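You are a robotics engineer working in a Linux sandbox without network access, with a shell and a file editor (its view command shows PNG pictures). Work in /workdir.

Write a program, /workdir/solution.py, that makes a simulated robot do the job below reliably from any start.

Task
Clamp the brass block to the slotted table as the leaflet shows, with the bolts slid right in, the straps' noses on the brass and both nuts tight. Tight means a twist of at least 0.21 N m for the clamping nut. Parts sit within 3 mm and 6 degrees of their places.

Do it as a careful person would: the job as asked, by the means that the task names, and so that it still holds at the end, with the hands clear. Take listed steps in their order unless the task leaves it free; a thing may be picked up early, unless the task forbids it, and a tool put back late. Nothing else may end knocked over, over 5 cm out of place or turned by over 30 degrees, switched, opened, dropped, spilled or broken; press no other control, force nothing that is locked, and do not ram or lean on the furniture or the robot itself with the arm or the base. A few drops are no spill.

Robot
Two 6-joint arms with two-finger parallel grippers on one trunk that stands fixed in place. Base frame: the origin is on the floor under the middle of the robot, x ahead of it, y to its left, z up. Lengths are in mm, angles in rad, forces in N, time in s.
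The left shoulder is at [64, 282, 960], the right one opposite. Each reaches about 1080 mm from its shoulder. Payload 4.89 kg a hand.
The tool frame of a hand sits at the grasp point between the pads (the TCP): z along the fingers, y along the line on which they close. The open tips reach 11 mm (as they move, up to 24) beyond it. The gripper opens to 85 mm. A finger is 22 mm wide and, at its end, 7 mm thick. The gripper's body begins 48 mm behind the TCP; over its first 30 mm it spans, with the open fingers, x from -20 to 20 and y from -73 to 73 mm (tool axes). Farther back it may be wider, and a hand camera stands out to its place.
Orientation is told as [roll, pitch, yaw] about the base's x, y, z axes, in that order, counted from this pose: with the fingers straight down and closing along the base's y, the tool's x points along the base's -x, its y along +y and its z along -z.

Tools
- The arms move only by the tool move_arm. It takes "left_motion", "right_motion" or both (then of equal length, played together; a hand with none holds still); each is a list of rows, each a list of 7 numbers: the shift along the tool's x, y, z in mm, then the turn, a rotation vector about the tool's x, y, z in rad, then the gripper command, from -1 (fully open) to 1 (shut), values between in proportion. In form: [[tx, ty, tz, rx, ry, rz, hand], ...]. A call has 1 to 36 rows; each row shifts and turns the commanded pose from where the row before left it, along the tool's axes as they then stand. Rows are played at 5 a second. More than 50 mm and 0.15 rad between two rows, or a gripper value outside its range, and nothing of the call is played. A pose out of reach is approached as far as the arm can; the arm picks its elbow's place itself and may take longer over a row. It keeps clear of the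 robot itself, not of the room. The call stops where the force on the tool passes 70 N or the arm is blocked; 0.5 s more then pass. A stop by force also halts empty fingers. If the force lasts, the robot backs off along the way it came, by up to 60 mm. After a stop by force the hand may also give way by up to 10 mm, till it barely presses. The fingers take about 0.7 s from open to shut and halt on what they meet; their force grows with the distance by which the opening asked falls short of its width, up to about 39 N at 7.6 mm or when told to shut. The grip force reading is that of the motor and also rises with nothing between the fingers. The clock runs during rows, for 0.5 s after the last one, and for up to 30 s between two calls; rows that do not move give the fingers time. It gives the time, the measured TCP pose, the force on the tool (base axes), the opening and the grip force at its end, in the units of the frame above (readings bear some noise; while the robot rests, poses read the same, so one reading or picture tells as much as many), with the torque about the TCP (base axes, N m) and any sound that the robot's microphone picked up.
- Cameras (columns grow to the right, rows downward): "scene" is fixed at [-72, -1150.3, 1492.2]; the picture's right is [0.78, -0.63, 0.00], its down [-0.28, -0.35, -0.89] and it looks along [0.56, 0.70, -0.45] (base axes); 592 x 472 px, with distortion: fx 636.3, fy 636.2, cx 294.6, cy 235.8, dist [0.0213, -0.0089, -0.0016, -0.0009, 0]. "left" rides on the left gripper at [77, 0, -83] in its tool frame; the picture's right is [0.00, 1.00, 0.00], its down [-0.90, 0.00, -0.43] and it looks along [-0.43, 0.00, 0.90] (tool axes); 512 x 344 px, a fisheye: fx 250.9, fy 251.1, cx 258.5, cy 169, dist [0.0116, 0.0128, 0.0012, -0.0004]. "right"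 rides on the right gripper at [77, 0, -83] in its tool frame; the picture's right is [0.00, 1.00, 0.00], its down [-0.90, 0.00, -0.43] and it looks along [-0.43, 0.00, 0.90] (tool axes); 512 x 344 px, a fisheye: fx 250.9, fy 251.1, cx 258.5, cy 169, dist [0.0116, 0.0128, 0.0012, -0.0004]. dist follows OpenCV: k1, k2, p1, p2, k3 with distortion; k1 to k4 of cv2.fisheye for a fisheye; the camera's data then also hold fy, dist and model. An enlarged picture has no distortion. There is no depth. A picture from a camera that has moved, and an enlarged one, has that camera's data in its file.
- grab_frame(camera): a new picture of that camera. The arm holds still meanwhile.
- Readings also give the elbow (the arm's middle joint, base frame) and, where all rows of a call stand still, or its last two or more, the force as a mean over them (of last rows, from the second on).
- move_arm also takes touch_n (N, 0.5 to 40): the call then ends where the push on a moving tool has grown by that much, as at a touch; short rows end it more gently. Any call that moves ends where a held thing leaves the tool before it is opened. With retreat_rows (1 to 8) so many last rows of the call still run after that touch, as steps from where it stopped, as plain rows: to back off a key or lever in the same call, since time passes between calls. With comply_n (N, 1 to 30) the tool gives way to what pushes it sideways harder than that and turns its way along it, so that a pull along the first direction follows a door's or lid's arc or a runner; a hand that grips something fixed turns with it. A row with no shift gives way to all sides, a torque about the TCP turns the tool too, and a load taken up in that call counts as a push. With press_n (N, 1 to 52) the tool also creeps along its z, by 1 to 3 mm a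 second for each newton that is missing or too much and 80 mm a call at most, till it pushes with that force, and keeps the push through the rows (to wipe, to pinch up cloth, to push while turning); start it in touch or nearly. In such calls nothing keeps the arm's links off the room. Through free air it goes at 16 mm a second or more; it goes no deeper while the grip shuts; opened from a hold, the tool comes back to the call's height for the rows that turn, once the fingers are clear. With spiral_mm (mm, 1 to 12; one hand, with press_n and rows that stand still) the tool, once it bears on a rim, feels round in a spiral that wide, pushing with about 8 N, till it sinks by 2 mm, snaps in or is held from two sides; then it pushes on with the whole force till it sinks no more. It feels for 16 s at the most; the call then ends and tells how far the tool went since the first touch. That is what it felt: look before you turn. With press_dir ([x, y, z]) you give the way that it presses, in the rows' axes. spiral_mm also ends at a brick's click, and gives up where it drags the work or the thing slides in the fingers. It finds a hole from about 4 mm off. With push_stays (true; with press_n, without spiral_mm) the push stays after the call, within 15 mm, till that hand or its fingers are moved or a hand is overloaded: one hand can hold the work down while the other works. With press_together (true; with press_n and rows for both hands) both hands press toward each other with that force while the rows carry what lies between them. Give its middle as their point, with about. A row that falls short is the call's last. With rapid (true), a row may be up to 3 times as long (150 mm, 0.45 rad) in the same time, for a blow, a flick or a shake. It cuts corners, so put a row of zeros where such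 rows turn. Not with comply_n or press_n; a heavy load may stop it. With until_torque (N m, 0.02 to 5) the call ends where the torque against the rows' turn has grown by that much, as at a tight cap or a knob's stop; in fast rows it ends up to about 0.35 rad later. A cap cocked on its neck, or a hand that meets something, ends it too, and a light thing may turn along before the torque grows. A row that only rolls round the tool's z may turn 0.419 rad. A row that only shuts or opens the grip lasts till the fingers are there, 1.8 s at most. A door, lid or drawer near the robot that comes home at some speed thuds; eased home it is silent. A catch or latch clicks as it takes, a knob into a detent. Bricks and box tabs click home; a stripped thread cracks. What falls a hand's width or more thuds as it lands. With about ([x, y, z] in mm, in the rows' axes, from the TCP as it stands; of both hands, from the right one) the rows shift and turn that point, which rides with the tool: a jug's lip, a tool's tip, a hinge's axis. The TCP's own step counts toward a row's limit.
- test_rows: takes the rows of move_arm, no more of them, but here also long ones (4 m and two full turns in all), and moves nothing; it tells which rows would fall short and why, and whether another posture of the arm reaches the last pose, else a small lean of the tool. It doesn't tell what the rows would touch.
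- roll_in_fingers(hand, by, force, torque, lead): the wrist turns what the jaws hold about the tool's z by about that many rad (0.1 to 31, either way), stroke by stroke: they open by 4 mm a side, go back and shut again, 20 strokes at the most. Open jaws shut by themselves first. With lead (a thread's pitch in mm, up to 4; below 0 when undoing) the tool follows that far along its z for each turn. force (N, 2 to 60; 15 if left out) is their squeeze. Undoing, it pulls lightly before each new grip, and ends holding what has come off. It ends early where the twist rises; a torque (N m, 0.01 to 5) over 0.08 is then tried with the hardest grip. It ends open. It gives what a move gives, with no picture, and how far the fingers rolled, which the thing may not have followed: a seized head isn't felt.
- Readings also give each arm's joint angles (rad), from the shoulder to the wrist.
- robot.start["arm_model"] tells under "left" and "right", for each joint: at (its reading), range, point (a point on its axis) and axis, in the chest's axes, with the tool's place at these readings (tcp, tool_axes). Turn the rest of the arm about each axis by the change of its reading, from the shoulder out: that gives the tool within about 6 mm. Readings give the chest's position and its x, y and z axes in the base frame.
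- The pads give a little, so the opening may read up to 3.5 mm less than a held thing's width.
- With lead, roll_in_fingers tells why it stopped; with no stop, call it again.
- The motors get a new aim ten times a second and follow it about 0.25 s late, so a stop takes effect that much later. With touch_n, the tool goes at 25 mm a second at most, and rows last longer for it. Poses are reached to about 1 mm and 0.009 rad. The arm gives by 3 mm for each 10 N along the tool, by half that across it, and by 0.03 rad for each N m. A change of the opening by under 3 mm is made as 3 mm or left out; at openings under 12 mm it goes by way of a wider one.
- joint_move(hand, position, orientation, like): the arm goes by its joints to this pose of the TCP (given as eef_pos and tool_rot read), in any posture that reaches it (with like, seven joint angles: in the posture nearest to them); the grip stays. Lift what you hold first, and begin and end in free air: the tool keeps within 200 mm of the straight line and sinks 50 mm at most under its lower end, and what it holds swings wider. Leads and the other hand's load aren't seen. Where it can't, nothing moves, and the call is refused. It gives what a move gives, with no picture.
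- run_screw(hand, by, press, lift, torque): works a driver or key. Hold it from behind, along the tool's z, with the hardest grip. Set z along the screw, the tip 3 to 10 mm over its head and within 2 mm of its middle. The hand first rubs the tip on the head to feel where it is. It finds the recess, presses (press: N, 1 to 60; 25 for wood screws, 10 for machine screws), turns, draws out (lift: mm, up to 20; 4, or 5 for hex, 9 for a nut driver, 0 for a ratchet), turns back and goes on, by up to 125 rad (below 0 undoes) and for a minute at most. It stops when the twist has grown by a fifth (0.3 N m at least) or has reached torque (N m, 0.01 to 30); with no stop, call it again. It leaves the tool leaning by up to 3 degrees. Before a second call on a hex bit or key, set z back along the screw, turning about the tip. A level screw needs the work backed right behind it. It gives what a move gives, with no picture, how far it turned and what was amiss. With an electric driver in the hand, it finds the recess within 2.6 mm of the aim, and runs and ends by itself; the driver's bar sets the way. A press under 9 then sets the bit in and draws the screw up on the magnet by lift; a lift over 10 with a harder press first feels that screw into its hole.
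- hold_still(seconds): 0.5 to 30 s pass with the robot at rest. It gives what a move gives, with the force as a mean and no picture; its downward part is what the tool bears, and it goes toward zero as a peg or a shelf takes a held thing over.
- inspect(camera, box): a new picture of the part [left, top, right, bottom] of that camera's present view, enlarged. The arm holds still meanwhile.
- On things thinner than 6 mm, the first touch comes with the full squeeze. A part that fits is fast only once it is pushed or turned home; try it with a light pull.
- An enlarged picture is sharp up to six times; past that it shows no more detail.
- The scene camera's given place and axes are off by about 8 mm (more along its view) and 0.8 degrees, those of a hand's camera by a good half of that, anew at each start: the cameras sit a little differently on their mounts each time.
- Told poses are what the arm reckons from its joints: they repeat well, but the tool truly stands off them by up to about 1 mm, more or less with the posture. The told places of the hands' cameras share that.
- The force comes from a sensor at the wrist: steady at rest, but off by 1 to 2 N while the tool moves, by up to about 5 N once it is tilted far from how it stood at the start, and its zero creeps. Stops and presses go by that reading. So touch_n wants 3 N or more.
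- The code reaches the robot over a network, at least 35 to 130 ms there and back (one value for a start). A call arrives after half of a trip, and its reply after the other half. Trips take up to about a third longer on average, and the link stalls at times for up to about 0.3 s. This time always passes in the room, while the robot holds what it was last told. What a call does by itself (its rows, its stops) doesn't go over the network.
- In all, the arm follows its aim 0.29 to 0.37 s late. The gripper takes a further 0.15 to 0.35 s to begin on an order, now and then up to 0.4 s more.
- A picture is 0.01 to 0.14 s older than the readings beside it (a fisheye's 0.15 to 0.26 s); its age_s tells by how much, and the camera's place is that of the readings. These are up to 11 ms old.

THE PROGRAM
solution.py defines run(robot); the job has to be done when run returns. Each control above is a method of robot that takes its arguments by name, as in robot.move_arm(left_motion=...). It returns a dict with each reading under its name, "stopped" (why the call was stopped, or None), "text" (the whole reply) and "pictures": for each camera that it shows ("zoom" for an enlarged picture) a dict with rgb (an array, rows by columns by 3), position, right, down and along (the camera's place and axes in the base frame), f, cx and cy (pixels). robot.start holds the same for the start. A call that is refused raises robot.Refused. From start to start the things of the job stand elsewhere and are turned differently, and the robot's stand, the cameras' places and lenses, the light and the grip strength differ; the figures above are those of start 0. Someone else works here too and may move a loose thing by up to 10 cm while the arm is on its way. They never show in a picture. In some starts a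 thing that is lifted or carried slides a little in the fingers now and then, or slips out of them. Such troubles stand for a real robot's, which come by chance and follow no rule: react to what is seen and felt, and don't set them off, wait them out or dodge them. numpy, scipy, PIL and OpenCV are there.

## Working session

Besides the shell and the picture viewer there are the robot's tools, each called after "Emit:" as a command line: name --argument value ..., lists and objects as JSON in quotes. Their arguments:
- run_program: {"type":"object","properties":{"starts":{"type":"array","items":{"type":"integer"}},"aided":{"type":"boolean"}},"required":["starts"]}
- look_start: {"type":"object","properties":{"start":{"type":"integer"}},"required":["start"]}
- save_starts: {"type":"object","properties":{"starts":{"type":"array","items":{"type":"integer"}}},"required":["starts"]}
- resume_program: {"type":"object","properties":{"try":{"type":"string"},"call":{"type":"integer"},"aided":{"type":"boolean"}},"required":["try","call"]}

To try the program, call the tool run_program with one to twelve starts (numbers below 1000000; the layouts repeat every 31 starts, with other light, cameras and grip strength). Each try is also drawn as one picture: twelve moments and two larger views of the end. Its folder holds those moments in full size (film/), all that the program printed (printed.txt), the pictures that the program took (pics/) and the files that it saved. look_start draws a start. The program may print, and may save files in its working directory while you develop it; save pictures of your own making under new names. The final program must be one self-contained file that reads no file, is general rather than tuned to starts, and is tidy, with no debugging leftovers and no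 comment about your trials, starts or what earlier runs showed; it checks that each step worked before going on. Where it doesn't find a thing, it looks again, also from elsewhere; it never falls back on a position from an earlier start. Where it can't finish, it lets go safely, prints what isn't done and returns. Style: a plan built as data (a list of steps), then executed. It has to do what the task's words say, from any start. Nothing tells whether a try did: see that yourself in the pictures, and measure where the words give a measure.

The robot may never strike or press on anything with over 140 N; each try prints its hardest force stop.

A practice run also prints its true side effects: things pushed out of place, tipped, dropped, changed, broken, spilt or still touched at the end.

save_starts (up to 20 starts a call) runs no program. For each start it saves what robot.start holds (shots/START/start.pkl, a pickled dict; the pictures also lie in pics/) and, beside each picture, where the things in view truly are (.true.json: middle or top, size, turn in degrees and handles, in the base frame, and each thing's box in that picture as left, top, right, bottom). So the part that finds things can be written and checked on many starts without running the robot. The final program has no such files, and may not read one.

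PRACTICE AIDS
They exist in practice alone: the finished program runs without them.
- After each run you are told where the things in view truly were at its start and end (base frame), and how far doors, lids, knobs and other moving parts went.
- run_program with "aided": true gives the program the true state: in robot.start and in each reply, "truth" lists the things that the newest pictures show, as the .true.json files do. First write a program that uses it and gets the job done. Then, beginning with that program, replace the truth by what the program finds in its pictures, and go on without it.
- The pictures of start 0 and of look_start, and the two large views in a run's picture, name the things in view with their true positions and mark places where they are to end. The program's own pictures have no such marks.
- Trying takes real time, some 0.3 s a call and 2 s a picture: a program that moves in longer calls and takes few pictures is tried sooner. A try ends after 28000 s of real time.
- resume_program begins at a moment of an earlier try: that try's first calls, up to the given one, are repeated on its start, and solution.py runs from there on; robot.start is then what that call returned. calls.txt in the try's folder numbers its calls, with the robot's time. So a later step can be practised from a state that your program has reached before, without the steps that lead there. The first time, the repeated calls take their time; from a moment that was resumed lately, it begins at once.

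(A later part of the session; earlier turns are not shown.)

```bash
cd /workdir; cat src/00_head.py src/10_shapes.py
```

```text
"""Clamps the brass block to the slotted table, in the order that the leaflet shows.

The parts are found by fitting their outlines to the pictures of the hand cameras. Each one is
fetched (set down and taken afresh where it lies badly or too far away), measured in the fingers,
put in by touch and checked by sight. Lengths are in mm, angles in rad, poses are 4 x 4 matrices.
"""
import copy
import functools
import itertools
from collections import Counter, namedtuple

import cv2
import numpy as np
from scipy.spatial import ConvexHull
from scipy.spatial.transform import Rotation

X, Y, Z = np.eye(3)


class Trouble(Exception):
    """A step did not go as it should."""


class Hopeless(Trouble):
    """A step can't be done, however often it is tried."""


# ------------------------------------------------------------------ geometry

def unit(v):
    return v / np.maximum(np.linalg.norm(v, axis=-1, keepdims=True), 1e-12)


def ramp(value, zero, one):
    return np.clip((value - zero) / (one - zero), 0, 1)


def spin(rotvec):
    return Rotation.from_rotvec(rotvec).as_matrix()


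def rotvec(R):
    return Rotation.from_matrix(R).as_rotvec()


def pose(R=np.eye(3), p=(0, 0, 0)):
    T = np.eye(4)
    T[:3, :3], T[:3, 3] = R, p
    return T


def inv(T):
    return pose(T[:3, :3].T, -T[:3, :3].T @ T[:3, 3])


def apply(T, points):
    return np.asarray(points, float) @ T[:3, :3].T + T[:3, 3]


def shifted(T, by):
    return pose(T[:3, :3], T[:3, 3] + by)


def backed(tool, by):
    return tool @ pose(p=(0, 0, -by))


def nudged(T, step):
    """T shifted by step[:3] and turned about its own origin by step[3:], both in base axes."""
    return pose(spin(step[3:]) @ T[:3, :3], T[:3, 3] + step[:3])


def offset(A, B):
    """The step that takes A to B."""
    return np.r_[B[:3, 3] - A[:3, 3], rotvec(B[:3, :3] @ A[:3, :3].T)]


def angle(a, b):
    return float(np.arccos(np.clip(unit(a) @ unit(b), -1, 1)))


def aligning(a, b):
    """The least turn that takes direction a to direction b."""
    axis = np.cross(a, b)
    if np.linalg.norm(axis) < 1e-9:
        axis = np.cross(a, X if abs(unit(a)[0]) < 0.9 else Y)
    return spin(unit(axis) * angle(a, b))


def aligned(T, own, direction):
    """T, turned as little as brings its own axis into that direction."""
    return pose(aligning(T[:3, :3] @ own, direction) @ T[:3, :3], T[:3, 3])


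def heading(v):
    return float(np.arctan2(v[1], v[0]))


def level(a):
    return np.array([np.cos(a), np.sin(a), 0.0])


def box(xs, ys, zs):
    return np.array(list(itertools.product(xs, ys, zs)), float)


def lattice(x, y, step=20):
    """Points in a plane, up to x and y either way."""
    return box(np.arange(-x, x + 1, step), np.arange(-y, y + 1, step), (0,))


def circle(r, z, x=0.0, sides=24):
    a = np.arange(sides) * 2 * np.pi / sides
    return np.c_[x + r * np.cos(a), r * np.sin(a), np.full(sides, float(z))]


def lathe(profile, x=0.0, sides=24):
    return np.vstack([circle(r, z, x, sides) for r, z in profile])


class Solid:
    """A convex body, given by its corners."""

    def __init__(self, corners):
        self.hull = ConvexHull(corners)
        self.corners = self.hull.points[self.hull.vertices]
        self.planes = np.unique(self.hull.equations.round(5) + 0.0, axis=0)
        self.middle = (self.corners.min(0) + self.corners.max(0)) / 2
        self.radius = np.linalg.norm(self.corners - self.middle, axis=1).max()

    def edges(self):
        hull = self.hull
        for i, neighbours in enumerate(hull.neighbors):
            for j in neighbours:
                n, m = hull.equations[i, :3], hull.equations[j, :3]
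                if j > i and n @ m < 0.99999:
                    a, b = np.intersect1d(hull.simplices[i], hull.simplices[j])
                    yield hull.points[a], hull.points[b], n, m

    def outside(self, points):
        """How far outside the points are, at least; below 0 inside."""
        return (points @ self.planes[:, :3].T + self.planes[:, 3]).max(-1)

    def hides(self, points, eye, margin):
        """Which points the body, grown by margin, hides from the eye."""
        ray = eye - points
        length = np.linalg.norm(ray, axis=1)
        ray = ray / length[:, None]
        hidden = np.zeros(len(points), bool)
        near = np.linalg.norm(np.cross(self.middle - points, ray), axis=1) < self.radius + 2 * abs(margin)
        if near.any():
            rate = ray[near] @ self.planes[:, :3].T
            rate[np.abs(rate) < 1e-9] = 1e-9
            t = (margin - self.planes[:, 3] - points[near] @ self.planes[:, :3].T) / rate
            enter = np.where(rate < 0, t, 0.3).max(1)
            leave = np.where(rate > 0, t, np.inf).min(1)
            hidden[near] = (np.maximum(enter, 0.3) < leave) & (enter < length[near])
        return hidden


class Shape:
    """A body made of convex solids, with points along the edges that show in pictures.

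    An edge is (end, end, normal, normal); it shows where one of its two faces does, and on a
    rounded surface only as the outline.
    """

    def __init__(self, solids, edges, spacing):
        self.solids = solids
        self.corners = np.vstack([s.corners for s in solids])
        self.middle = (self.corners.min(0) + self.corners.max(0)) / 2
        self.radius = np.linalg.norm(self.corners - self.middle, axis=1).max()
        rows = []
        for a, b, n, m in edges:
            a, b = np.asarray(a, float), np.asarray(b, float)
            count = max(1, round(np.linalg.norm(b - a) / spacing))
            rows += [np.r_[a + (b - a) * (k + 0.5) / count, unit(b - a), n, m] for k in range(count)]
        rows = np.array(rows).reshape(-1, 4, 3)
        self.points, self.tangents, self.first, self.second = rows.transpose(1, 0, 2)
        bend = (self.first * self.second).sum(1)
        self.rounded = (bend > 0.95) & (bend < 0.99999)
        self.roughly = functools.cache(lambda way: self.showing(self.middle + 300 * unit(np.array(way, float)))[::2])

    def hides(self, points, eye, margin):
        return np.any([s.hides(points, eye, margin) for s in self.solids], axis=0)

    def showing(self, eye):
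        """Indices of the edge points that show to an eye given in the shape's own frame."""
        ray = unit(eye - self.points)
        a, b = (self.first * ray).sum(1), (self.second * ray).sum(1)
        facing = np.where(self.rounded, a * b < 0, np.maximum(a, b) > 0.06)
        index = np.flatnonzero(facing & (np.abs((self.tangents * ray).sum(1)) < 0.97))
        return index[~self.hides(self.points[index], eye, -0.12)]

    def outside(self, points):
        return np.min([s.outside(points) for s in self.solids], axis=0)


def drawn(corners, normal=Z, closed=True):
    """The edges of a figure that lies in one face."""
    pairs = list(zip(corners, list(corners[1:]) + [corners[0]]))
    return [(a, b, normal, normal) for a, b in (pairs if closed else pairs[:-1])]


def oblong(x0, x1, y0, y1, z):
    return [(x0, y0, z), (x1, y0, z), (x1, y1, z), (x0, y1, z)]


def edges_of(*solids):
    return [edge for solid in solids for edge in solid.edges()]


# ------------------------------------------------------------------ the things of the job

TABLE_HEIGHT, SLOT_DEPTH, BOARD_HEIGHT = 26.0, 11.7, 9.0
NEST_FLOOR, PACK_HEIGHT, STRAP_HEIGHT = 10.7, 24.7, 9.9
BOLT_LENGTH, NUT_COLLAR, NUT_HEIGHT = 59.0, 4.0, 13.0
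MARK_ALONG, MARK_ACROSS = 82.0, 21.0


def table_shape():
    """Origin in the middle of the top, x along the slot."""
    end, side, pocket, mouth, slot, stop = 126.8, 49.9, 97.0, 12.9, 5.4, 39.1
    solids = [Solid(box((-end, end), (-side, side), (-TABLE_HEIGHT, -SLOT_DEPTH))),
              Solid(box((-stop, stop), (-side, side), (-TABLE_HEIGHT, 0)))]
    edges = []
    for s in (1, -1):
        pin = Solid(lathe([(3, 0), (3, 6.6), (1.6, 8)], 24 * s))
        solids += [pin, Solid(box((-end, end), (mouth * s, side * s), (-TABLE_HEIGHT, 0))),
                   Solid(box((-pocket, pocket), (slot * s, side * s), (-4, 0)))]
        rim = [(end, side), (end, mouth), (pocket, mouth), (pocket, slot), (stop, slot), (stop, -slot),
               (pocket, -slot), (pocket, -mouth), (end, -mouth), (end, -side), (-end, -side)]
        edges += edges_of(pin) + drawn([(x * s, y * s, 0) for x, y in rim], closed=False)
        edges.append(((end * s, -mouth, -SLOT_DEPTH), (end * s, mouth, -SLOT_DEPTH), Z, Z))
        for t in (1, -1):
            x, y = MARK_ALONG * s, MARK_ACROSS * t
            edges += drawn(oblong(x - 10, x + 10, y - 2.5, y + 2.5, 0))
    return Shape(solids, edges, 2.0)


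def board_shape():
    """Origin in the middle of the top; two pairs of rails stand on it."""
    rails = [Solid(box((x - 11, x + 11), (y - 3.3, y + 3.3), (0, 5))) for x in (62, 128) for y in (50, 70)]
    slab = Solid(box((-170, 170), (-92, 92), (-BOARD_HEIGHT, 0)))
    return Shape([slab] + rails, drawn(oblong(-170, 170, -92, 92, 0)) + edges_of(*rails), 3.0)


def leaflet_shape():
    """Origin at the sheet's lower corner nearest the table, x towards its back."""
    wedge = Solid(np.vstack([box((0, 193), (0, -420), (0,)), box((135, 141), (0, -420), (265,))]))
    return Shape([wedge], [edge for edge in edges_of(wedge) if min(edge[0][0], edge[1][0]) < 140], 5.0)


def sheet_shape():
    """What the leaflet hides: one sees into the end of its stand."""
    sheet = Solid(np.vstack([box((0, 8), (0, -420), (0,)), box((135, 143), (0, -420), (265,))]))
    return Shape([sheet, Solid(np.clip(leaflet_shape().corners, None, (999, -70, 999)))], [], 5.0)


def bolt_shape():
    """Origin under the head, which slides along x and is bevelled for that."""
    head = Solid(np.vstack([box((-8, 8), (-10.7, 10.7), (0, 7.5)), box((-11, 11), (-8.7, 8.7), (0, 5.95))]))
    shank = Solid(lathe([(3.95, 7.5), (3.95, BOLT_LENGTH - 1.5), (3, BOLT_LENGTH)]))
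    return Shape([head, shank], edges_of(head, shank), 1.2)


def plate_shape():
    solids = [Solid(box((-38, 38), (-27, 27), (0, NEST_FLOOR)))]
    edges = edges_of(Solid(box((-38, 38), (-27, 27), (0, 14.7))))
    edges += drawn(oblong(-32.55, 32.55, -22.55, 22.55, NEST_FLOOR))
    for s in (1, -1):
        solids += [Solid(box((32.55 * s, 38 * s), (-27, 27), (0, 14.2))),
                   Solid(box((-38, 38), (22.55 * s, 27 * s), (0, 14.2)))]
        edges += drawn(circle(3.33, NEST_FLOOR, 24 * s, 16)) + drawn(circle(3.33, 0, 24 * s, 16), -Z)
    return Shape(solids, edges, 1.6)


def brass_shape():
    block = Solid(box((-31.8, 31.8), (-21.8, 21.8), (-6.85, 6.85)))
    return Shape([block], edges_of(block), 1.6)


def heel_shape():
    """Origin under the body, from where the tenon, which runs along x, stands out."""
    body = Solid(box((-9.87, 9.87), (-14.85, 14.85), (0, 24.6)))
    tenon = Solid(np.vstack([box((-9.87, 9.87), (-4.9, 4.9), (-2.65, 1)), box((-9.87, 9.87), (-3.8, 3.8), (-3.75,))]))
    edges = [edge for edge in edges_of(tenon) if min(edge[0][2], edge[1][2]) < 0]
    edges += [((-9.87, y, 0), (9.87, y, 0), -Z, np.sign(y) * Y) for y in (-4.9, 4.9)]
    return Shape([body, tenon], edges_of(body) + edges, 1.1)


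def strap_shape():
    """Origin under the hole, the nose towards x."""
    bar = Solid(np.vstack([box((-37.9, 14.2), (-11.9, 11.9), (0, 9.8)), box((28.9,), (-8, 8), (0, 3.9))]))
    return Shape([bar], edges_of(bar) + drawn(circle(4.42, 9.8)) + drawn(circle(4.42, 0), -Z), 1.4)


def nut_shape():
    """Origin under the collar on which the knurled wheel stands."""
    wheel = Solid(lathe([(14.2, NUT_COLLAR), (14.75, NUT_COLLAR + 0.6), (14.75, NUT_HEIGHT - 0.6),
                         (14.2, NUT_HEIGHT)], sides=48))
    collar = Solid(lathe([(8, 0), (8, NUT_COLLAR)]))
    rings = drawn(circle(14.4, NUT_HEIGHT, sides=48)) + drawn(circle(4.42, NUT_HEIGHT))
    flank = edges_of(Solid(lathe([(14.7, NUT_COLLAR + 0.3), (14.7, NUT_HEIGHT - 0.3)], sides=48)))
    flank = [edge for edge in flank if min(edge[0][2], edge[1][2]) < NUT_HEIGHT - 1]
    return Shape([wheel, collar], rings + flank + edges_of(collar) + drawn(circle(4.42, 0), -Z), 1.4)


# name; shape; colour; how many; turns about z that look alike; the directions in it that can point up,
# the proper one first; how far it may lean on an edge; the point and the (axis, width) pairs to grip it
# by; and how far past that point the fingertips may go
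Kind = namedtuple("Kind", "name shape colour count alike rests lean grip_point grips depths")


TABLE, BOARD, LEAFLET, SHEET = table_shape(), board_shape(), leaflet_shape(), sheet_shape()
BOLT = Kind("slot bolt", bolt_shape(), "black", 2, 2,
            [Z] + [unit(v - 0.13 * Z) for v in (X, Y)], 0, (0, 0, 30),
            [(level(a), 7.9) for a in np.radians(np.arange(0, 180, 15))], (12, 6, 2, 0, -2))
PLATE = Kind("nest plate", plate_shape(), "blue", 1, 2,
             [Z, Y, -Z], 0.2, (0, 0, 7.3), [(Y, 54), (X, 76)], (4.5, 2.5, 0.5, -1.5))
BRASS = Kind("brass block", brass_shape(), "brass", 1, 2,
             [Z, Y], 0.2, (0, 0, 0), [(Y, 44), (X, 64)], (4, 1.5, 0, -1.5))
HEEL = Kind("heel block", heel_shape(), "red", 2, 2,
            [Z, X, Y, -Z], 0.35, (0, 0, 12.3), [(Y, 30), (X, 20)], (6, 3, 0, -3))
STRAP = Kind("strap clamp", strap_shape(), "black", 2, 1,
             [Z, X, Y, -Y, -Z], 0, (-7, 0, 4.9), [(Y, 24), (Z, 10)], (3, 1.5, 0))
NUT = Kind("clamping nut", nut_shape(), "steel", 2, 24,
           [Z, unit(Z + 0.45 * X), unit(Z + X), X, -Z], 0, (0, 0, 8.5), [(Y, 29)], (5.5, 3.5, 1.5, 0, -1.5))
KINDS = (PLATE, HEEL, BRASS, STRAP, NUT, BOLT)


def fingertip(gap):
    """How far the tips stand beyond the TCP at this opening."""
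    return float(np.interp(gap, (0, 17, 30.5, 42.4, 51.3, 64.5, 85.3), (24.1, 24.2, 23.6, 22.4, 20.9, 17.8, 11)))


def hand_shape(gap):
    """What the hand hides from its own camera."""
    tip, inner = fingertip(gap), gap / 2 - 0.3
    solids = [Solid(box((-20, 20), (-45, 45), (-120, -48)))]
    for s in (1, -1):
        solids += [Solid(box((-11.5, 11.5), (inner * s, (inner + 8.5) * s), (tip - 40, tip + 0.5))),
                   Solid(box((-8.5, 8.5), (inner * s, (inner + 15) * s), (tip - 40, tip - 5))),
                   Solid(np.vstack([box((-17, 17), (inner * s, (inner + 33) * s), (tip - 37, tip - 55)),
                                    box((-20, 20), (5 * s, 76 * s), (-90,))]))]
    return Shape(solids, [], 1.0)
```

```bash
cd /workdir; cat src/20_vision.py src/25_finding.py
```

```text
# ------------------------------------------------------------------ fitting outlines to pictures

Fit = namedtuple("Fit", "T score weakest merit")
Matches = namedtuple("Matches", "points normals pixels weights")


class View:
    """An undistorted picture, its camera's pose and the bodies that may stand in the way."""

    def __init__(self, picture, T, screens=(), gains=1.0):
        self.rgb = np.asarray(picture["rgb"] * gains, np.float32)
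        self.f = picture["f"]
        self.centre = np.array([picture["cx"], picture["cy"]])
        self.T = T
        self.screens = list(screens)
        self.cache, self.novel = {}, 1

    @property
    def eye(self):
        return self.T[:3, 3]

    def project(self, points):
        local = (points - self.eye) @ self.T[:3, :3]
        return self.f * local[..., :2] / np.maximum(local[..., 2:], 1.0) + self.centre

    def rays(self, pixels):
        flat = (np.asarray(pixels, float) - self.centre) / self.f
        return np.concatenate([flat, np.ones_like(flat[..., :1])], -1) @ self.T[:3, :3].T

    def at_height(self, pixels, z):
        rays = self.rays(pixels)
        return self.eye + rays * (z - self.eye[2]) / rays[..., 2:]

    def scale(self, point):
        """Pixels to the mm at that point."""
        return self.f / max((point - self.eye) @ self.T[:3, 2], 1.0)

    def blurred(self, sigma):
        if sigma not in self.cache:
            self.cache[sigma] = cv2.GaussianBlur(self.rgb, (0, 0), sigma)
        return self.cache[sigma]

    def painted(self, rgb):
        """The same view with other pixels."""
        view = copy.copy(self)
        view.rgb, view.cache = np.asarray(rgb, np.float32), {}
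        return view

    def apart_from(self, bodies):
        """The same view, whose edge maps leave out the edges of these bodies."""
        view = self.painted(self.rgb)
        view.novel = np.ones(self.rgb.shape[:2], np.uint8)
        for shape, T in bodies:
            _, pixels, normals = self.outline(shape, T, [body for body in bodies if body[1] is not T])
            for middle, half in zip(pixels, self.scale(T[:3, 3]) * normals[:, ::-1] * (1, -1)):
                cv2.line(view.novel, np.rint(middle - half).astype(int), np.rint(middle + half).astype(int), 0, 6)
        return view

    def edge_maps(self, slack):
        """For each of twelve directions, how plain (0 to 255) an edge across it is, within slack pixels."""
        if ("edges", slack) not in self.cache:
            image = self.blurred(1.0)
            dy, dx = np.gradient(image, axis=(0, 1))
            xx, xy, yy = (dx * dx).sum(2), (dx * dy).sum(2), (dy * dy).sum(2)
            contrast = np.sqrt(xx + yy) * 1.3 / (1.6 + 0.02 * cv2.erode(image.mean(2), np.ones((5, 5))))
            ridge = self.novel * contrast > 0.8 * cv2.dilate(contrast, np.ones((3, 3)))
            plain, twice = ridge * contrast ** 2 / (contrast ** 2 + 2), np.arctan2(2 * xy, xx - yy)
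            disc = cv2.getStructuringElement(cv2.MORPH_ELLIPSE, (2 * slack + 1,) * 2)
            maps = [cv2.dilate(plain * ramp(np.cos(twice - k * np.pi / 6), 0.6, 0.9), disc) for k in range(12)]
            self.cache["edges", slack] = np.uint8([255 * cv2.GaussianBlur(m, (0, 0), 0.5 + slack / 2) for m in maps])
        return self.cache["edges", slack]

    def colours(self, pixels, sigma=1.0):
        grid = np.asarray(pixels, np.float32)
        flat = grid.reshape(-1, grid.shape[-2], 2)
        found = cv2.remap(self.blurred(sigma), flat, None, cv2.INTER_LINEAR, borderMode=cv2.BORDER_REPLICATE)
        return found.reshape(grid.shape[:-1] + (3,))

    def cover(self, bodies):
        """The pixels on which these bodies show."""
        mask = np.zeros(self.rgb.shape[:2], np.uint8)
        for shape, T in bodies:
            for solid in shape.solids:
                corners = np.clip(self.project(apply(T, solid.corners)), -30000, 30000)
                cv2.fillConvexPoly(mask, cv2.convexHull(np.rint(corners).astype(np.int32)), 1)
        return mask > 0

    def sees(self, points, screens=()):
        pixels = self.project(points)
        clear = ((pixels > 4) & (pixels < np.array(self.rgb.shape[1::-1]) - 5)).all(1)
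        for shape, T in self.screens + list(screens):
            if clear.any():
                back = inv(T)
                clear[clear] = ~shape.hides(apply(back, points[clear]), apply(back, self.eye), 0.7)
        return clear

    def outline(self, shape, T, screens=(), rough=False):
        """The shape's edge points that show here: their places, pixels and normals in the picture."""
        eye = apply(inv(T), self.eye)
        if rough:
            index = shape.roughly(tuple(np.rint(6 * unit(eye - shape.middle)).astype(int)))
        else:
            index = shape.showing(eye)
            index = index[self.sees(apply(T, shape.points[index]), screens)]
        points, tangents = apply(T, shape.points[index]), shape.tangents[index] @ T[:3, :3].T
        pixels = self.project(points)
        along = unit(self.project(points + 0.1 * tangents) - pixels)
        return points, pixels, np.c_[-along[:, 1], along[:, 0]]

    def contrast(self, pixels, normals, steps, sigma):
        """How sharply the colour changes across the edge, at steps along its normal; 1 is plain to see."""
        along = np.c_[normals[:, 1], -normals[:, 0]]
        line = pixels[:, None] + steps[None, :, None] * normals[:, None]
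        profile = np.mean([self.colours(line + k * sigma * along[:, None], sigma) for k in (-2, 0, 2)], axis=0)
        slope = np.linalg.norm(np.gradient(profile, steps, axis=1), axis=2) * np.hypot(sigma, 0.8)
        return slope / (1.6 + 0.02 * profile.mean(2).min(1, keepdims=True))

    def match(self, shape, T, reach, screens=()):
        """For each edge point the picture's likeliest edge within reach (mm) of it."""
        points, pixels, normals = self.outline(shape, T, screens)
        if len(points) < 4:
            return None
        span = max(reach * self.scale(points.mean(0)), 2.5)
        sigma = 1.0 if span < 9 else 2.0
        steps = np.linspace(-span, span, 2 * int(np.ceil(span / (0.7 * sigma))) + 1)
        contrast = self.contrast(pixels, normals, steps, sigma)
        before, here, after = contrast[:, :-2], contrast[:, 1:-1], contrast[:, 2:]
        merit = np.where((here >= before) & (here > after), here / (here + 2.5), 0)
        best = (merit * np.exp(-1.2 * (steps[1:-1] / span) ** 2)).argmax(1)
        each = np.arange(len(points)), best
        fine = 0.5 * (before - after)[each] / np.minimum((before - 2 * here + after)[each], -1e-6)
        shift = steps[best + 1] + np.clip(fine, -0.5, 0.5) * (steps[1] - steps[0])
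        weights = np.where(merit[each] > 0, here[each] ** 2 / (here[each] ** 2 + 2.0), 0)
        return Matches(points, normals, pixels + shift[:, None] * normals, weights)

    def misfit(self, points, found):
        """How far (mm) each point lies off its edge, and the direction in which moving it helps."""
        local = (points - self.eye) @ self.T[:3, :3]
        gradient = np.c_[found.normals, -(found.normals * local[:, :2]).sum(1) / local[:, 2]]
        size = np.linalg.norm(gradient, axis=1)
        miss = ((found.pixels - self.project(points)) * found.normals).sum(1) * local[:, 2] / self.f
        return miss / size, gradient / size[:, None] @ self.T[:3, :3].T


def judged(shape, T, views, screens=(), play=0.0):
    """How well the pictures confirm the shape's outline, with that much play for views that may be off.

    score is the share confirmed, weakest that of the worst side, and merit also counts the length.
    """
    good, bearings = np.zeros((2, 0))
    for view in views:
        found = view.match(shape, T, 1.2 + 2 * play, screens)
        if found:
            miss, _ = view.misfit(found.points, found)
            slack = 0.3 + play + 0.7 / view.scale(T[:3, 3])
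            x, y, _ = (found.points - apply(T, shape.middle)).T
            good = np.r_[good, found.weights * np.exp(-(miss / slack) ** 2)]
            bearings = np.r_[bearings, np.arctan2(y, x)]
    weakest = min((side.sum() + 1) / (len(side) + 2) for side in np.array_split(good[bearings.argsort()], 8))
    return Fit(T, good.sum() / (len(good) + 5), weakest, good.sum() - 0.35 * len(good))


def refine(shape, T, views, reaches=(3, 2, 1.2, 0.8), prior=None, screens=()):
    """Moves the shape till its edges lie on those of the pictures.

    prior is (pose, axes, spreads): where it is believed to be, and how surely along and about these axes.
    """
    believed, axes, spreads = prior or (T, np.eye(3), (20, 20, 20, 0.5, 0.5, 0.5))
    stiffness = np.kron(np.eye(2), axes.T) / np.array(spreads, float)[:, None]
    for reach in reaches:
        back = inv(T)
        matched = [(view, view.match(shape, T, reach, screens)) for view in views]
        matched = [(view, found, apply(back, found.points)) for view, found in matched if found]
        for width in (1.0, 0.5, 0.3):
            H = stiffness.T @ stiffness
            b = H @ offset(T, believed)
            for view, found, own in matched:
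                points = apply(T, own)
                miss, gradient = view.misfit(points, found)
                J = np.c_[gradient, np.cross(points - T[:3, 3], gradient)]
                noise = 0.25 + 0.15 * reach + 0.5 / view.scale(T[:3, 3])
                weights = found.weights / (1 + (miss / (width * reach)) ** 2) ** 2 / noise ** 2
                H, b = H + J.T @ (J * weights[:, None]), b + J.T @ (weights * miss)
            T = nudged(T, np.linalg.solve(H, b))
    return judged(shape, T, views, screens, max(reaches[-1] - 1, 0))


def lying_flat(T, spread=20.0):
    return T, np.eye(3), (spread, spread, spread, 1e-3, 1e-3, 0.3)


def standing(T, axes=np.eye(3)):
    """The belief that a body can only be a little off T, and only in the plane of the first two axes."""
    return T, axes, (3, 3, 0.02, 1e-4, 1e-4, 0.1)


def calibrate(shape, T, views, screens, doubt):
    """Corrects the views of one hand camera, which all show the shape at T's height give or take doubt;
    gives the correction and the fit."""
    stiffness = 1 / np.array([30, 30, doubt, 0.005, 0.005, 0.3, 6, 6, 8, 0.012, 0.012, 0.012]) ** 2
    correction = np.eye(4)
    poses = [refine(shape, T, [view], (12, 8, 5, 3), lying_flat(T), screens).T for view in views]
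    for reach, widths in [(2, (20, 8, 3, 1)), (3, (2, 1))] + [(r, (r, r / 2, r / 3)) for r in (2, 1.4, 1, 0.8)]:
        matched = [(view, view.match(shape, P, reach, screens), inv(P)) for view, P in zip(views, poses)]
        matched = [(view, found, apply(back, found.points)) for view, found, back in matched if found]
        for width in widths:
            H, b = np.diag(stiffness), stiffness * np.r_[np.zeros(6), offset(correction, np.eye(4))]
            for view, found, own in matched:
                points, axes = apply(T, own), view.T[:3, :3]
                miss, gradient = view.misfit(points, found)
                J = np.c_[gradient, np.cross(points - T[:3, 3], gradient),
                          -gradient @ axes, -np.cross(points - view.eye, gradient) @ axes]
                weights = found.weights / (1 + (miss / width) ** 2) ** 2
                H, b = H + J.T @ (J * weights[:, None]), b + J.T @ (weights * miss)
            step = np.linalg.solve(H, b)
            T, change = nudged(T, step[:6]), pose(spin(step[9:]), step[6:9])
            correction = correction @ change
            for view in views:
                view.T = view.T @ change
        poses = [T] * len(views)
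    return correction, judged(shape, T, views, screens)


# ------------------------------------------------------------------ finding things

AREA_CORNER, AREA_SIZE, CELL = np.array([500, -700]), (600, 1260), 2.0
GRID = AREA_CORNER + CELL * np.indices((AREA_SIZE[0] // 2, AREA_SIZE[1] // 2)).transpose(1, 2, 0)
WOOD = np.array([172.0, 140.0, 88.0])


def ranked(pairs):
    """The (merit, thing) pairs, the best first."""
    return sorted(pairs, key=lambda pair: -pair[0])


def likeness(rgb, colour):
    """How much these pixels look like the named colour, from 0 to 1."""
    r, g, b = np.moveaxis(np.log(rgb + 4), -1, 0)
    warm, cold, light = r - g, b - g, rgb[..., 1]
    grey = ramp(np.abs(warm), 0.24, 0.14) * ramp(np.abs(cold + 0.03), 0.3, 0.2)
    tests = {
        "red": lambda: ramp(warm, 0.5, 0.8) * ramp(cold, -0.45, -0.3),
        "blue": lambda: ramp(cold, 0.25, 0.45) * ramp(warm, -0.25, -0.45),
        "black": lambda: np.maximum(ramp(np.abs(warm), 0.3, 0.18) * ramp(cold, -0.22, -0.12) * ramp(light, 105, 80),
                                    ramp(np.abs(warm - 0.1), 0.4, 0.25) * ramp(light, 42, 32)),
        "steel": lambda: grey * ramp(light, 45, 65),
        "paper": lambda: grey * ramp(light, 80, 105),
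        "wood": lambda: (ramp(warm, 0.02, 0.08) * ramp(warm, 0.45, 0.35) * ramp(cold, -0.25, -0.33)
                         * ramp(light, 50, 70)),
        "yellow": lambda: ramp(cold, -0.45, -0.7) * ramp(np.abs(warm - 0.13), 0.3, 0.2) * ramp(light, 60, 90),
        "brass": lambda: np.maximum(ramp(warm + cold, -0.3, -0.4) * ramp(np.abs(warm - 0.1), 0.2, 0.12)
                                    * ramp(light, 45, 65), ramp(light, 190, 215)),
        "mat": lambda: ramp(warm, -0.12, -0.25) * ramp(cold, 0.2, 0.1) * ramp(light, 125, 105),
    }
    return tests[colour]()


def overhead(views, fields, z, bodies=()):
    """The mean of the views' fields on GRID, as if all lay at the height or heights z, and where any tells of it."""
    points = np.dstack([GRID, np.broadcast_to(z, GRID.shape[:2])])
    total, count = np.zeros((2,) + GRID.shape[:2], np.float32)
    for view, field in zip(views, fields):
        clear = (~view.cover(view.screens + list(bodies))).astype(np.float32)
        pixels = np.clip(view.project(points), -5, 5000).astype(np.float32)
        total += cv2.remap(field.astype(np.float32) * clear, pixels, None, cv2.INTER_LINEAR)
        count += cv2.remap(clear, pixels, None, cv2.INTER_LINEAR)
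    return total / np.maximum(count, 0.5), count > 0.5


def coloured(views, colour):
    return [likeness(view.blurred(1.0), colour) for view in views]


def find_table(views):
    """Tries each pair of yellow marks on steel as the pair at one end of the slot."""
    fits = []
    for view in views:
        steel = cv2.blur(likeness(view.blurred(1.0), "steel"), (41, 41))
        _, _, stats, middles = cv2.connectedComponentsWithStats((coloured([view], "yellow")[0] > 0.5).astype(np.uint8))
        marks = [m for m, area in zip(middles, stats[:, 4]) if 25 < area < 900 and steel[int(m[1]), int(m[0])] > 0.5]
        for pair in itertools.permutations(marks, 2):
            a, b = view.at_height(pair, view.eye[2] - 1.0) - view.eye
            depth = 2 * MARK_ACROSS / np.linalg.norm(a - b)
            if 200 < depth < 600:
                R = spin(Z * (heading(a - b) - np.pi / 2))
                T = pose(R, view.eye + (a + b) / 2 * depth - MARK_ALONG * R[:, 0])
                fits.append(refine(TABLE, T, [view], (10, 6, 4, 2), lying_flat(T)))
    best = max(fits, key=lambda fit: fit.score, default=None)
    return best and refine(TABLE, best.T, views, (6, 4, 3), lying_flat(best.T))


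def find_board(views, bench):
    """Slides the board's outline over a map of the wood."""
    wood, seen = overhead(views, coloured(views, "wood"), bench + BOARD_HEIGHT)
    field = np.where(seen, wood - 0.4, 0).astype(np.float32)
    cells = (np.indices((201, 201)).transpose(1, 2, 0) - 100) * CELL
    places = []
    for yaw in np.radians(np.arange(0, 180, 3)):
        inside = (np.abs(cells @ spin(Z * yaw)[:2, :2]) < BOARD.corners.max(0)[:2]).all(-1)
        merit = cv2.filter2D(field, -1, inside.astype(np.float32), borderType=cv2.BORDER_CONSTANT)
        places.append((merit.max(), yaw, GRID.reshape(-1, 2)[merit.argmax()]))
    _, yaw, middle = max(places, key=lambda place: place[0])
    poses = [pose(spin(Z * a), np.r_[middle, bench + BOARD_HEIGHT]) for a in (yaw, yaw + np.pi)]
    return max((refine(BOARD, T, views, (12, 8, 5, 3), lying_flat(T)) for T in poses), key=lambda fit: fit.score)


def wood_gains(views, board):
    """What the camera's colours must be multiplied by to show the board as WOOD."""
    points = apply(board, box(np.linspace(-160, 160, 20), np.linspace(-80, 80, 10), (0,)))
    seen = np.vstack([view.colours(view.project(points)[None])[0][view.sees(points)] for view in views])
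    gains = WOOD / np.median(seen, axis=0)
    return gains / gains[1] ** 0.5


def find_leaflet(views, bench, table):
    """Fits its outline to that of the paper, starting from the near corner of each large patch."""
    masks = [cv2.morphologyEx(paper * ~view.cover([(TABLE, table)]), cv2.MORPH_CLOSE, np.ones((7, 7)))
             for view, paper in zip(views, coloured(views, "paper"))]
    plain = [view.painted(np.dstack([150 * mask] * 3)) for view, mask in zip(views, masks)]
    patches = cv2.morphologyEx((overhead(views, masks, bench + 3)[0] > 0.4).astype(np.uint8), cv2.MORPH_OPEN,
                               np.ones((9, 9)))
    count, labels, stats, _ = cv2.connectedComponentsWithStats(patches)
    fits = []
    for cells in (GRID[labels == k] for k in range(1, count) if stats[k, 4] * CELL ** 2 > 5000):
        for yaw in (-0.1, 0, 0.1):
            T = pose(spin(Z * yaw), np.r_[cells[(cells @ (-1, 0.3)).argmax()], bench])
            fits.append(refine(LEAFLET, T, plain, (20, 12, 6, 3), (T, np.eye(3), (30, 30, 0.1, 1e-3, 1e-3, 0.3))))
    return max(fits, key=lambda fit: fit.merit, default=None)


def spots(kind, views, terrain, bodies):
    """Places that have the kind's colour on a patch of its size and outside the bodies, the likeliest first."""
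    heights = np.maximum(terrain.top[::2, ::2], terrain.bench + BOARD_HEIGHT) + 7
    field, _ = overhead(views, coloured(views, kind.colour), heights, bodies)
    size = kind.shape.solids[0].radius / CELL
    peak = cv2.GaussianBlur(field, (0, 0), 0.45 * size) - 0.8 * cv2.GaussianBlur(field, (0, 0), 1.1 * size)
    tops = (peak == cv2.dilate(peak, np.ones((9, 9)))) & (peak > 0.12)
    return list(np.dstack([GRID, heights])[tops][np.argsort(-peak[tops])])


@functools.cache
def attitudes(name, leaning=False):
    """The ways in which a part of this kind may be turned as it lies flat, or as it leans on something."""
    kind = next(kind for kind in KINDS if kind.name == name)
    ups = kind.rests + [unit(Z + kind.lean * level(a)) for a in np.arange(4) * np.pi / 2 if kind.lean]
    if leaning:
        ups = [np.cos(tilt) * Z + np.sin(tilt) * level(a) for tilt in np.linspace(0, np.pi, 13)
               for a in np.linspace(0, 2 * np.pi / kind.alike, int(23 * np.sin(tilt) / kind.alike) + 1, False)]
    step = 12 if kind.shape.radius < 32 or leaning else 7.5
    return np.array([spin(Z * np.radians(yaw)) @ aligning(up, Z)
                     for up in ups for yaw in np.arange(0, 360 / (kind.alike if abs(up[2]) > 0.999 else 1), step)])


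def colour_share(kind, T, views, screens=()):
    """How much of the part shows in its proper colour; allows for what upright steel mirrors."""
    body = kind.shape.solids[0]
    points = apply(T, body.middle + 0.75 * (body.corners - body.middle))
    points = np.vstack([points, (points + np.roll(points, len(points) // 3, 0)) / 2])
    seen = [view.colours(view.project(points)[None])[0][view.sees(points, screens)] for view in views]
    mirroring = 0.3 * (kind.colour == "steel" and T[2, 2] < 0.8)
    return (likeness(np.vstack(seen), kind.colour).sum() + 1) / (sum(map(len, seen)) + 2) + mirroring


def facing(views, spot, screens):
    """The three views that show the spot best: from near by, and with what lies round it."""
    around = spot + np.vstack([circle(12, 0, sides=4), circle(28, 11, sides=8)])
    shares = [view.sees(around, screens).mean() for view in views]
    rated_views = [(share / np.linalg.norm(view.eye - spot), view) for share, view in zip(shares, views) if share > 0.3]
    return [view for _, view in ranked(rated_views)[:3]]


def support(shape, T, view, edges, moves):
    """How well the shape's outline lies on the edge maps, for each of these moves in the picture."""
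    _, pixels, normals = view.outline(shape, T, rough=True)
    bins = np.rint(np.arctan2(normals[:, 1], normals[:, 0]) / np.pi * len(edges)).astype(int) % len(edges)
    at = np.clip(np.rint(pixels).astype(int) + moves[:, None], 0, np.array(edges.shape[:0:-1]) - 1)
    return (edges[bins, at[..., 1], at[..., 0]] / 255 - 0.3).sum(1)


def scanner(shape, views, spot, shifts):
    """Gives a function that finds the best of these shifts for a pose near the spot, and its merit."""
    maps = [view.edge_maps(round(1.2 * view.scale(spot))) for view in views]
    moves = [np.rint(view.project(spot + shifts) - view.project(spot)).astype(int) for view in views]

    def scan(T):
        merit = sum(support(shape, T, *each) for each in zip(views, maps, moves))
        return merit.max(), shifted(T, shifts[merit.argmax()])

    return scan


def lying_guesses(kind, views, spot, terrain):
    """(merit, pose) for each way in which the part may lie near the spot, the best first."""
    shape, middle = kind.shape, kind.shape.solids[0].middle
    scan = scanner(shape, views, spot, lattice(10, 10, 2))
    sight = np.mean([(view.eye - spot) / (view.eye - spot)[2] for view in views], axis=0)
    heights = spot[2] - terrain.above(spot + box((-10, 10), (-10, 10), (0,)), terrain.top)
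    grounds = [heights.min(), heights.max()] if np.ptp(heights) > 5.5 else [heights.mean()]
    rises = [(R, ground + ((middle - shape.corners) @ R[2]).max() - spot[2])
             for R, ground in itertools.product(attitudes(kind.name), grounds)]
    return ranked(scan(pose(R, spot + sight * rise - R @ middle)) for R, rise in rises)


def leaning_guesses(kind, views, spot):
    """The same for any attitude and height: the steepest view tells the attitude, the others the height."""
    shape, view = kind.shape, max(views, key=lambda view: unit(view.eye - spot)[2])
    across = scanner(shape, [view], spot, lattice(14, 14, 2))
    along = scanner(shape, views, spot, np.outer(np.arange(-24, 25, 1.5), unit(view.eye - spot)))
    first = ranked(across(pose(R, spot - R @ shape.solids[0].middle)) for R in attitudes(kind.name, True))
    return ranked(along(T) for _, T in first[:300])


def distinct(kind, guesses, count):
    """The first few poses that differ."""
    poses = []
    for _, T in guesses:
        if len(poses) < count and all(turn_between(kind, T, other) > 0.3 or abs(T[2, 3] - other[2, 3]) > 5
                                      for other in poses):
            poses.append(T)
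    return poses


def plausible(shape, T, views, screens):
    """Below 1 for a pose that is sunk into another body, or hardly shows."""
    points = apply(T, shape.points[::3])
    sunk = np.any([other.outside(apply(inv(P), points)) < -2 for other, P in screens], axis=0).mean()
    return ramp(sunk, 0.25, 0.05) * ramp(sum(view.sees(points, screens).mean() for view in views), 0.4, 1.2)


def recognise(kind, views, spot, terrain, screens, hints=()):
    """The pose near the spot that explains the pictures best, of all in which such a part may lie."""
    shape, views = kind.shape, facing(views, spot, screens)
    if not views:
        return None
    vivid = [(view, coloured([view], "red")[0] - 0.5) for view in views if kind.colour == "red"]

    def fitted(T):
        fit = refine(shape, T, views, (3, 2.2, 1.5, 1), (T, np.eye(3), (20, 20, 5, 0.15, 0.15, 0.3)), screens)
        merit = fit.merit - 0.05 * abs(fit.merit) * (fit.T[2, 2] < -0.5)
        for view, field in vivid:
            merit += 0.7 * field[view.cover([(shape, fit.T)])].sum() / view.scale(spot) ** 2
        belief = plausible(shape, fit.T, views, screens)
        return Fit(fit.T, fit.score * belief * ramp(fit.weakest, -0.3, 0.4), fit.weakest, merit - 40 * (1 - belief))

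    poses = distinct(kind, lying_guesses(kind, views, spot, terrain), 8) + list(hints)
    best = max(map(fitted, poses), key=lambda fit: fit.merit)
    middle = pose(p=shape.solids[0].middle)
    axes = () if kind in (BOLT, BRASS) else (X,) if kind.alike > 1 else (X, Y, Z)
    flipped = [fitted(best.T @ middle @ pose(spin(axis * np.pi)) @ inv(middle)) for axis in axes]
    return max([best] + flipped, key=lambda fit: fit.merit)


def comb(kind, views, places, terrain, bodies):
    """Of the spots near these places, those with edges most like the part's that the bodies do not explain."""
    novel, found = [view.apart_from(bodies) for view in views], []
    for place in places:
        showing = facing(novel, place, bodies)
        if showing:
            merit, T = lying_guesses(kind, showing, place, terrain)[0]
            found.append((merit / len(showing), apply(T, kind.shape.solids[0].middle)))
    best = []
    for _, spot in ranked(found):
        if all(np.linalg.norm((spot - other)[:2]) > 8 for other in best):
            best.append(spot)
    return best[:10]


def alike_poses(kind, T):
    """All the poses in which the part looks as it does at T."""
    return [T @ pose(spin(Z * 2 * np.pi * k / kind.alike)) for k in range(kind.alike)]


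def turn_between(kind, A, B):
    turn = A[:3, :3].T @ B[:3, :3]
    yaws = 2 * np.pi * np.arange(kind.alike) / kind.alike
    traces = turn[2, 2] + np.cos(yaws) * (turn[0, 0] + turn[1, 1]) + np.sin(yaws) * (turn[1, 0] - turn[0, 1])
    return float(np.arccos(np.clip((traces.max() - 1) / 2, -1, 1)))
```

```bash
cd /workdir; cat src/30_arm.py
```

```text
# ------------------------------------------------------------------ room to move

class Terrain:
    """The height of whatever stands on the bench, on a grid of 1 mm."""

    def __init__(self, bench, bodies, least=0.0):
        self.bench = bench
        self.top = np.zeros(AREA_SIZE, np.float32) + np.float32(bench + least)
        for shape, T in bodies:
            for solid in shape.solids:
                self.add(solid, T)
        self.near, self.middling, self.far = (cv2.dilate(self.top, np.ones((n, n))) for n in (3, 8, 21))

    def add(self, solid, T):
        corners = apply(T, solid.corners)
        low, high = self.cell(corners.min(0)), self.cell(corners.max(0)) + 1
        x, y = np.meshgrid(*(np.arange(low[k], high[k]) + AREA_CORNER[k] for k in (0, 1)), indexing="ij")
        roof, floor = np.full(x.shape, corners[:, 2].max()), np.full(x.shape, corners[:, 2].min())
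        normals = solid.planes[:, :3] @ T[:3, :3].T
        for n, d in zip(normals, solid.planes[:, 3] - normals @ T[:3, 3]):
            z = -(n[0] * x + n[1] * y + d) / (n[2] if abs(n[2]) > 1e-6 else 1e-6)
            roof, floor = (np.minimum(roof, z), floor) if n[2] > -1e-6 else (roof, np.maximum(floor, z))
        patch = self.top[low[0]:high[0], low[1]:high[1]]
        np.maximum(patch, np.where(roof >= floor, roof, self.bench), out=patch)

    def cell(self, points):
        return np.clip(np.rint(points[..., :2] - AREA_CORNER).astype(int), 0, np.array(AREA_SIZE) - 1)

    def above(self, points, heights):
        cell = self.cell(points)
        return points[..., 2] - heights[cell[..., 0], cell[..., 1]]

    def room(self, tools, points, heights):
        """For each of the poses, how far the lowest of these points of it stays over the heights."""
        placed = points @ tools[:, :3, :3].transpose(0, 2, 1) + tools[:, None, :3, 3]
        return self.above(placed, heights).min(1)


def finger_points(width, gap):
    """The fingers' ends in the tool frame, as they shut from gap to width."""
    tip = fingertip(width)
    pad = [(x, tip) for x in (-7, -3.5, 0, 3.5, 7)]
    pad += [(x * s, tip - back) for s in (1, -1) for x, back in ((9.8, 1.2), (11, 4), (11, 9), (11, 16), (11, 26))]
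    rib = [(x, tip - back) for x in (-7.5, -2.5, 2.5, 7.5) for back in (6, 14, 26)]
    points = [(x, y, z) for x, z in pad for y in np.linspace(width / 2 + 1, gap / 2 + 7, 4)]
    points += [(x, gap / 2 + y, z) for x, z in rib for y in (10.5, 13.5)]
    return np.vstack([points, np.array(points) * (1, -1, 1)])


def body_points(gap):
    """The rest of the hand with its camera, and the wrist up to its last joint."""
    knuckles = box((-15, 0, 15), np.linspace(-1, 1, 7) * (gap / 2 + 12), (fingertip(gap) - 38,))
    knuckles = knuckles[np.abs(knuckles[:, 1]) > gap / 2 - 1]
    return np.vstack([knuckles, box((-15, 0, 15), np.linspace(-1, 1, 7) * (gap / 2 + 32), (fingertip(gap) - 50,)),
                      box((-20, 0, 20), np.linspace(-1, 1, 9) * (64 + gap / 8), (-70, -95)),
                      box((66, 88), (-20, 0, 20), (-80,)), box((99,), (-20, 0, 20), (-100,)),
                      box((50,), (0,), (-110,)), box((-55, -38), (-18, 0, 18), (-80, -120)),
                      lathe([(39, z) for z in range(-95, -190, -18)], sides=14),
                      lathe([(48, z) for z in range(-195, -300, -20)], sides=16)])


# ------------------------------------------------------------------ an arm

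UPPER_ARM, FOREARM, WRIST_SIDE, WRIST_LINK, HAND_LENGTH = 425.0, 392.2, 133.3, 100.0, 242.0
ROLL_LIMIT, OPEN, SHUT, CLEAR, HOVER, TOUCH = 2.88, 85.0, 0.0, 32.0, 50.0, 4.0
Posture = namedtuple("Posture", "slack roll wrist wrist_axis")


class Arm:
    """One arm: its reach, the pose that it was last told, its fingers and its camera."""

    def __init__(self, robot, side):
        self.robot, self.side = robot, side
        self.sign = 1 if side == "right" else -1
        self.state = robot.start
        self.base = np.add(self.state["arm_model"][side]["point"][0], self.state["chest position"])
        self.aim, self.opening, self.gains = self.tool, OPEN, np.ones(3)
        self.lens = self.state["pictures"][side]
        axes = np.array([self.lens[k] for k in ("right", "down", "along")]).T
        self.mount = inv(self.tool) @ pose(spin(rotvec(axes)), self.lens["position"])
        self.home = pose(np.diag([-1.0, 1, -1]), self.base + (440, 20 * self.sign, 110))

    @property
    def tool(self):
        R = Rotation.from_euler("xyz", self.state[self.side + "_tool_rot"]).as_matrix()
        return pose(R @ np.diag([-1.0, 1, -1]), self.state[self.side + "_eef_pos"])

    @property
    def gap(self):
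        return self.state[self.side + "_finger_gap"]

    @property
    def force(self):
        return np.array(self.state[self.side + "_contact_force"])

    @property
    def twist(self):
        """The torque with which the work resists a clockwise turn, as seen from above."""
        return self.state[self.side + "_wrist_torque"][2]

    def call(self, control, **arguments):
        try:
            return getattr(self.robot, control)(**arguments)
        except self.robot.Refused as refusal:
            raise Trouble(f"{control} was refused ({refusal})") from refusal

    def posture(self, tools):
        """For each pose: the reach to spare, the last joint's angle and where the wrist's first joint is."""
        z = tools[:, :3, 2]
        centre = tools[:, :3, 3] - HAND_LENGTH * z - self.base
        far = np.maximum(np.linalg.norm(centre[:, :2], axis=1), WRIST_SIDE)
        a = np.arctan2(centre[:, 1], centre[:, 0]) - self.sign * np.arcsin(WRIST_SIDE / far)
        across = np.c_[-np.sin(a), np.cos(a), np.zeros(len(a))]
        link = unit(np.cross(z, across))
        wrist = centre - WRIST_LINK * link - self.sign * WRIST_SIDE * across
        slack = UPPER_ARM + FOREARM - np.linalg.norm(wrist, axis=1)
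        roll = np.arctan2((tools[:, :3, 1] * link).sum(1), -(tools[:, :3, 0] * link).sum(1))
        return Posture(slack, roll, wrist + self.base, self.sign * across)

    def reaches(self, tools, spare=7.0):
        posture = self.posture(tools)
        return (posture.slack > spare) & (np.abs(posture.roll) < ROLL_LIMIT)

    def nearest(self, T, spare=12.0):
        """T, drawn in towards the arm's foot as far as its reach demands."""
        short = max(spare - self.posture(T[None]).slack[0], 0)
        return shifted(T, -1.1 * short * unit((T[:3, 3] - self.base) * (1, 1, 0)))

    def body_room(self, terrain, tools, gap):
        """How far the hand's body and the wrist stay over the terrain, beyond a safe margin."""
        posture = self.posture(tools)
        along = np.arange(-50, 190, 18)[:, None] * posture.wrist_axis[:, None] + posture.wrist[:, None]
        wrist = along[:, :, None] + lathe([(25, -52), (55, -20)], sides=6)
        return np.minimum(terrain.room(tools, body_points(gap), terrain.far) - 6,
                          terrain.above(wrist, terrain.far).min((1, 2)) - 12)

    def between(self, start, end, step=30.0, turn=0.13):
        """Poses from start to end, the last joint going the way that its range allows."""
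        ends = np.array([start, end])
        rolls = self.posture(ends).roll
        tip = rotvec(aligning(start[:3, 2], end[:3, 2]))
        swing = max(np.linalg.norm(offset(start, end)[3:]), abs(rolls[1] - rolls[0]) + np.linalg.norm(tip))
        count = int(max(np.linalg.norm(offset(start, end)[:3]) / step, swing / turn)) + 1
        shares = np.arange(1, count + 1) / count
        path = np.array([pose(spin(tip * s) @ start[:3, :3], start[:3, 3] * (1 - s) + end[:3, 3] * s) for s in shares])
        missing = rolls[0] + (rolls[1] - rolls[0]) * shares - self.posture(path).roll
        return np.array([T @ pose(spin(Z * a)) for T, a in zip(path, missing)])

    def route(self, terrain, end, load=None, clear=10.0):
        """A way from here to end that keeps the hand, and the load (points in the tool frame), clear."""
        path = np.concatenate([[self.aim], self.between(self.aim, end, 10.0, 0.06)])
        gap = max(self.gap, self.opening)
        points = finger_points(gap, gap) if load is None else np.vstack([finger_points(gap, gap), load])
        for _ in range(6):
            room = np.minimum(terrain.room(path, points, terrain.far) - clear, self.body_room(terrain, path, gap))
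            lift = np.maximum(-room, 0)
            apart = np.abs(np.arange(len(path))[:, None] - np.arange(len(path)))
            path[:, 2, 3] += (lift - 4.0 * np.maximum(apart - 2, 0)).max(1)
            short = np.maximum(4 - self.posture(path).slack, 0)
            if short.max() < 0.5:
                return np.concatenate([path, [end]])
            path[:, :3, 3] -= (1.3 * short)[:, None] * unit((path[:, :3, 3] - self.base) * (1, 1, 0))
        raise Trouble("there is no clear way within reach")

    def follow(self, path, step=24.0, turn=0.12, still=0, **options):
        """Plays the poses as rows, with some still ones at the end; says why it stopped, if it did."""
        poses = [self.aim]
        for k, T in enumerate(path):
            onward = offset(poses[-1], path[min(k + 1, len(path) - 1)])
            corner = k + 1 == len(path) or angle(offset(poses[-1], T)[:3], offset(T, path[k + 1])[:3]) > 0.3
            if corner or np.linalg.norm(onward[:3]) > step or np.linalg.norm(onward[3:]) > turn:
                last, move = poses[-1], offset(poses[-1], T)
                count = int(max(np.linalg.norm(move[:3]) / step, np.linalg.norm(move[3:]) / turn) - 1e-6) + 1
                poses += [nudged(last, move * (i + 1) / count) for i in range(count)]
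        poses += [poses[-1]] * still
        for first in range(0, len(poses) - 1, 36):
            stopped = self.play(poses[first:first + 37], **options)
            if stopped:
                return stopped
        return None

    def play(self, poses, **options):
        moves = [inv(a) @ b for a, b in zip(poses, poses[1:])]
        command = 1 - 2 * self.opening / OPEN
        rows = [np.r_[m[:3, 3], rotvec(m[:3, :3]), command].tolist() for m in moves]
        self.state = self.call("move_arm", **{self.side + "_motion": rows}, **options)
        self.aim = poses[-1]
        if self.state["stopped"]:
            fine = [nudged(a, offset(a, b) * s) for a, b in zip(poses, poses[1:]) for s in np.linspace(0, 1, 12)]
            self.aim = min(fine, key=self.distance)
        if self.distance(self.aim) > 4 or "now the measured" in (self.state["stopped"] or ""):
            self.aim = self.tool
        return self.state["stopped"]

    def distance(self, T):
        """How far the tool is from T, with a turn counted at 100 mm."""
        return np.linalg.norm(offset(self.tool, T) * (1, 1, 1, 100, 100, 100))

    def steer(self, T):
        """Goes to T through free air, and makes up for what the tool then stands off it."""
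        self.follow([T], step=12, turn=0.06, still=3)
        for _ in range(2):
            miss = offset(self.tool, T)
            if np.linalg.norm(miss[:3]) > 0.35 or np.linalg.norm(miss[3:]) > 0.006:
                self.follow([nudged(self.aim, miss)], still=2)
        self.aim = T

    def press(self, force, **options):
        """Pushes straight down with that force."""
        down = (-Z @ self.aim[:3, :3]).tolist()
        self.play([self.aim] * 8, press_n=force, press_dir=down, **options)
        self.aim = self.tool

    def withdraw(self):
        """Draws the hand back along its fingers."""
        path = [self.nearest(backed(self.aim, back), spare) for back, spare in ((15, 0), (CLEAR, 6), (HOVER, 12))]
        self.follow(path, step=12, still=2)

    def set_fingers(self, opening):
        self.opening = float(np.clip(opening, SHUT, OPEN))
        self.play([self.aim] * 2)
        self.rest()

    def rest(self, seconds=0.5):
        self.state = self.call("hold_still", seconds=seconds)

    def picture(self, point, radius):
        """An enlarged picture of what lies within radius of the point."""
        self.rest()
        tool = self.tool
        x, y, z = apply(inv(tool @ self.mount), point)
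        off = max(np.hypot(x, y), 1e-6)
        scale = self.lens["f"] * np.arctan2(off, z) / off
        size = np.array(self.lens["rgb"].shape[1::-1])
        half = np.clip(self.lens["f"] * np.arctan2(radius, np.hypot(off, z)), 42, 160)
        middle = np.clip((self.lens["cx"] + x * scale, self.lens["cy"] + y * scale),
                         (half, 0.6 * half), size - (half, 0.6 * half))
        corners = np.r_[middle - (half, 0.6 * half), middle + (half, 0.6 * half)]
        zoom = self.call("inspect", camera=self.side, box=[int(c) for c in corners])["pictures"]["zoom"]
        return View(zoom, tool @ self.mount, [(hand_shape(self.gap), tool)], self.gains)

    def viewpoint(self, point, distance, tilt, bearing):
        """The pose at which the camera looks at the point from afar, tilt off the vertical towards bearing."""
        along = np.sin(tilt) * level(bearing) - np.cos(tilt) * Z
        right = level(bearing + np.pi / 2)
        return pose(np.c_[right, np.cross(along, right), along], point - distance * along) @ inv(self.mount)
```

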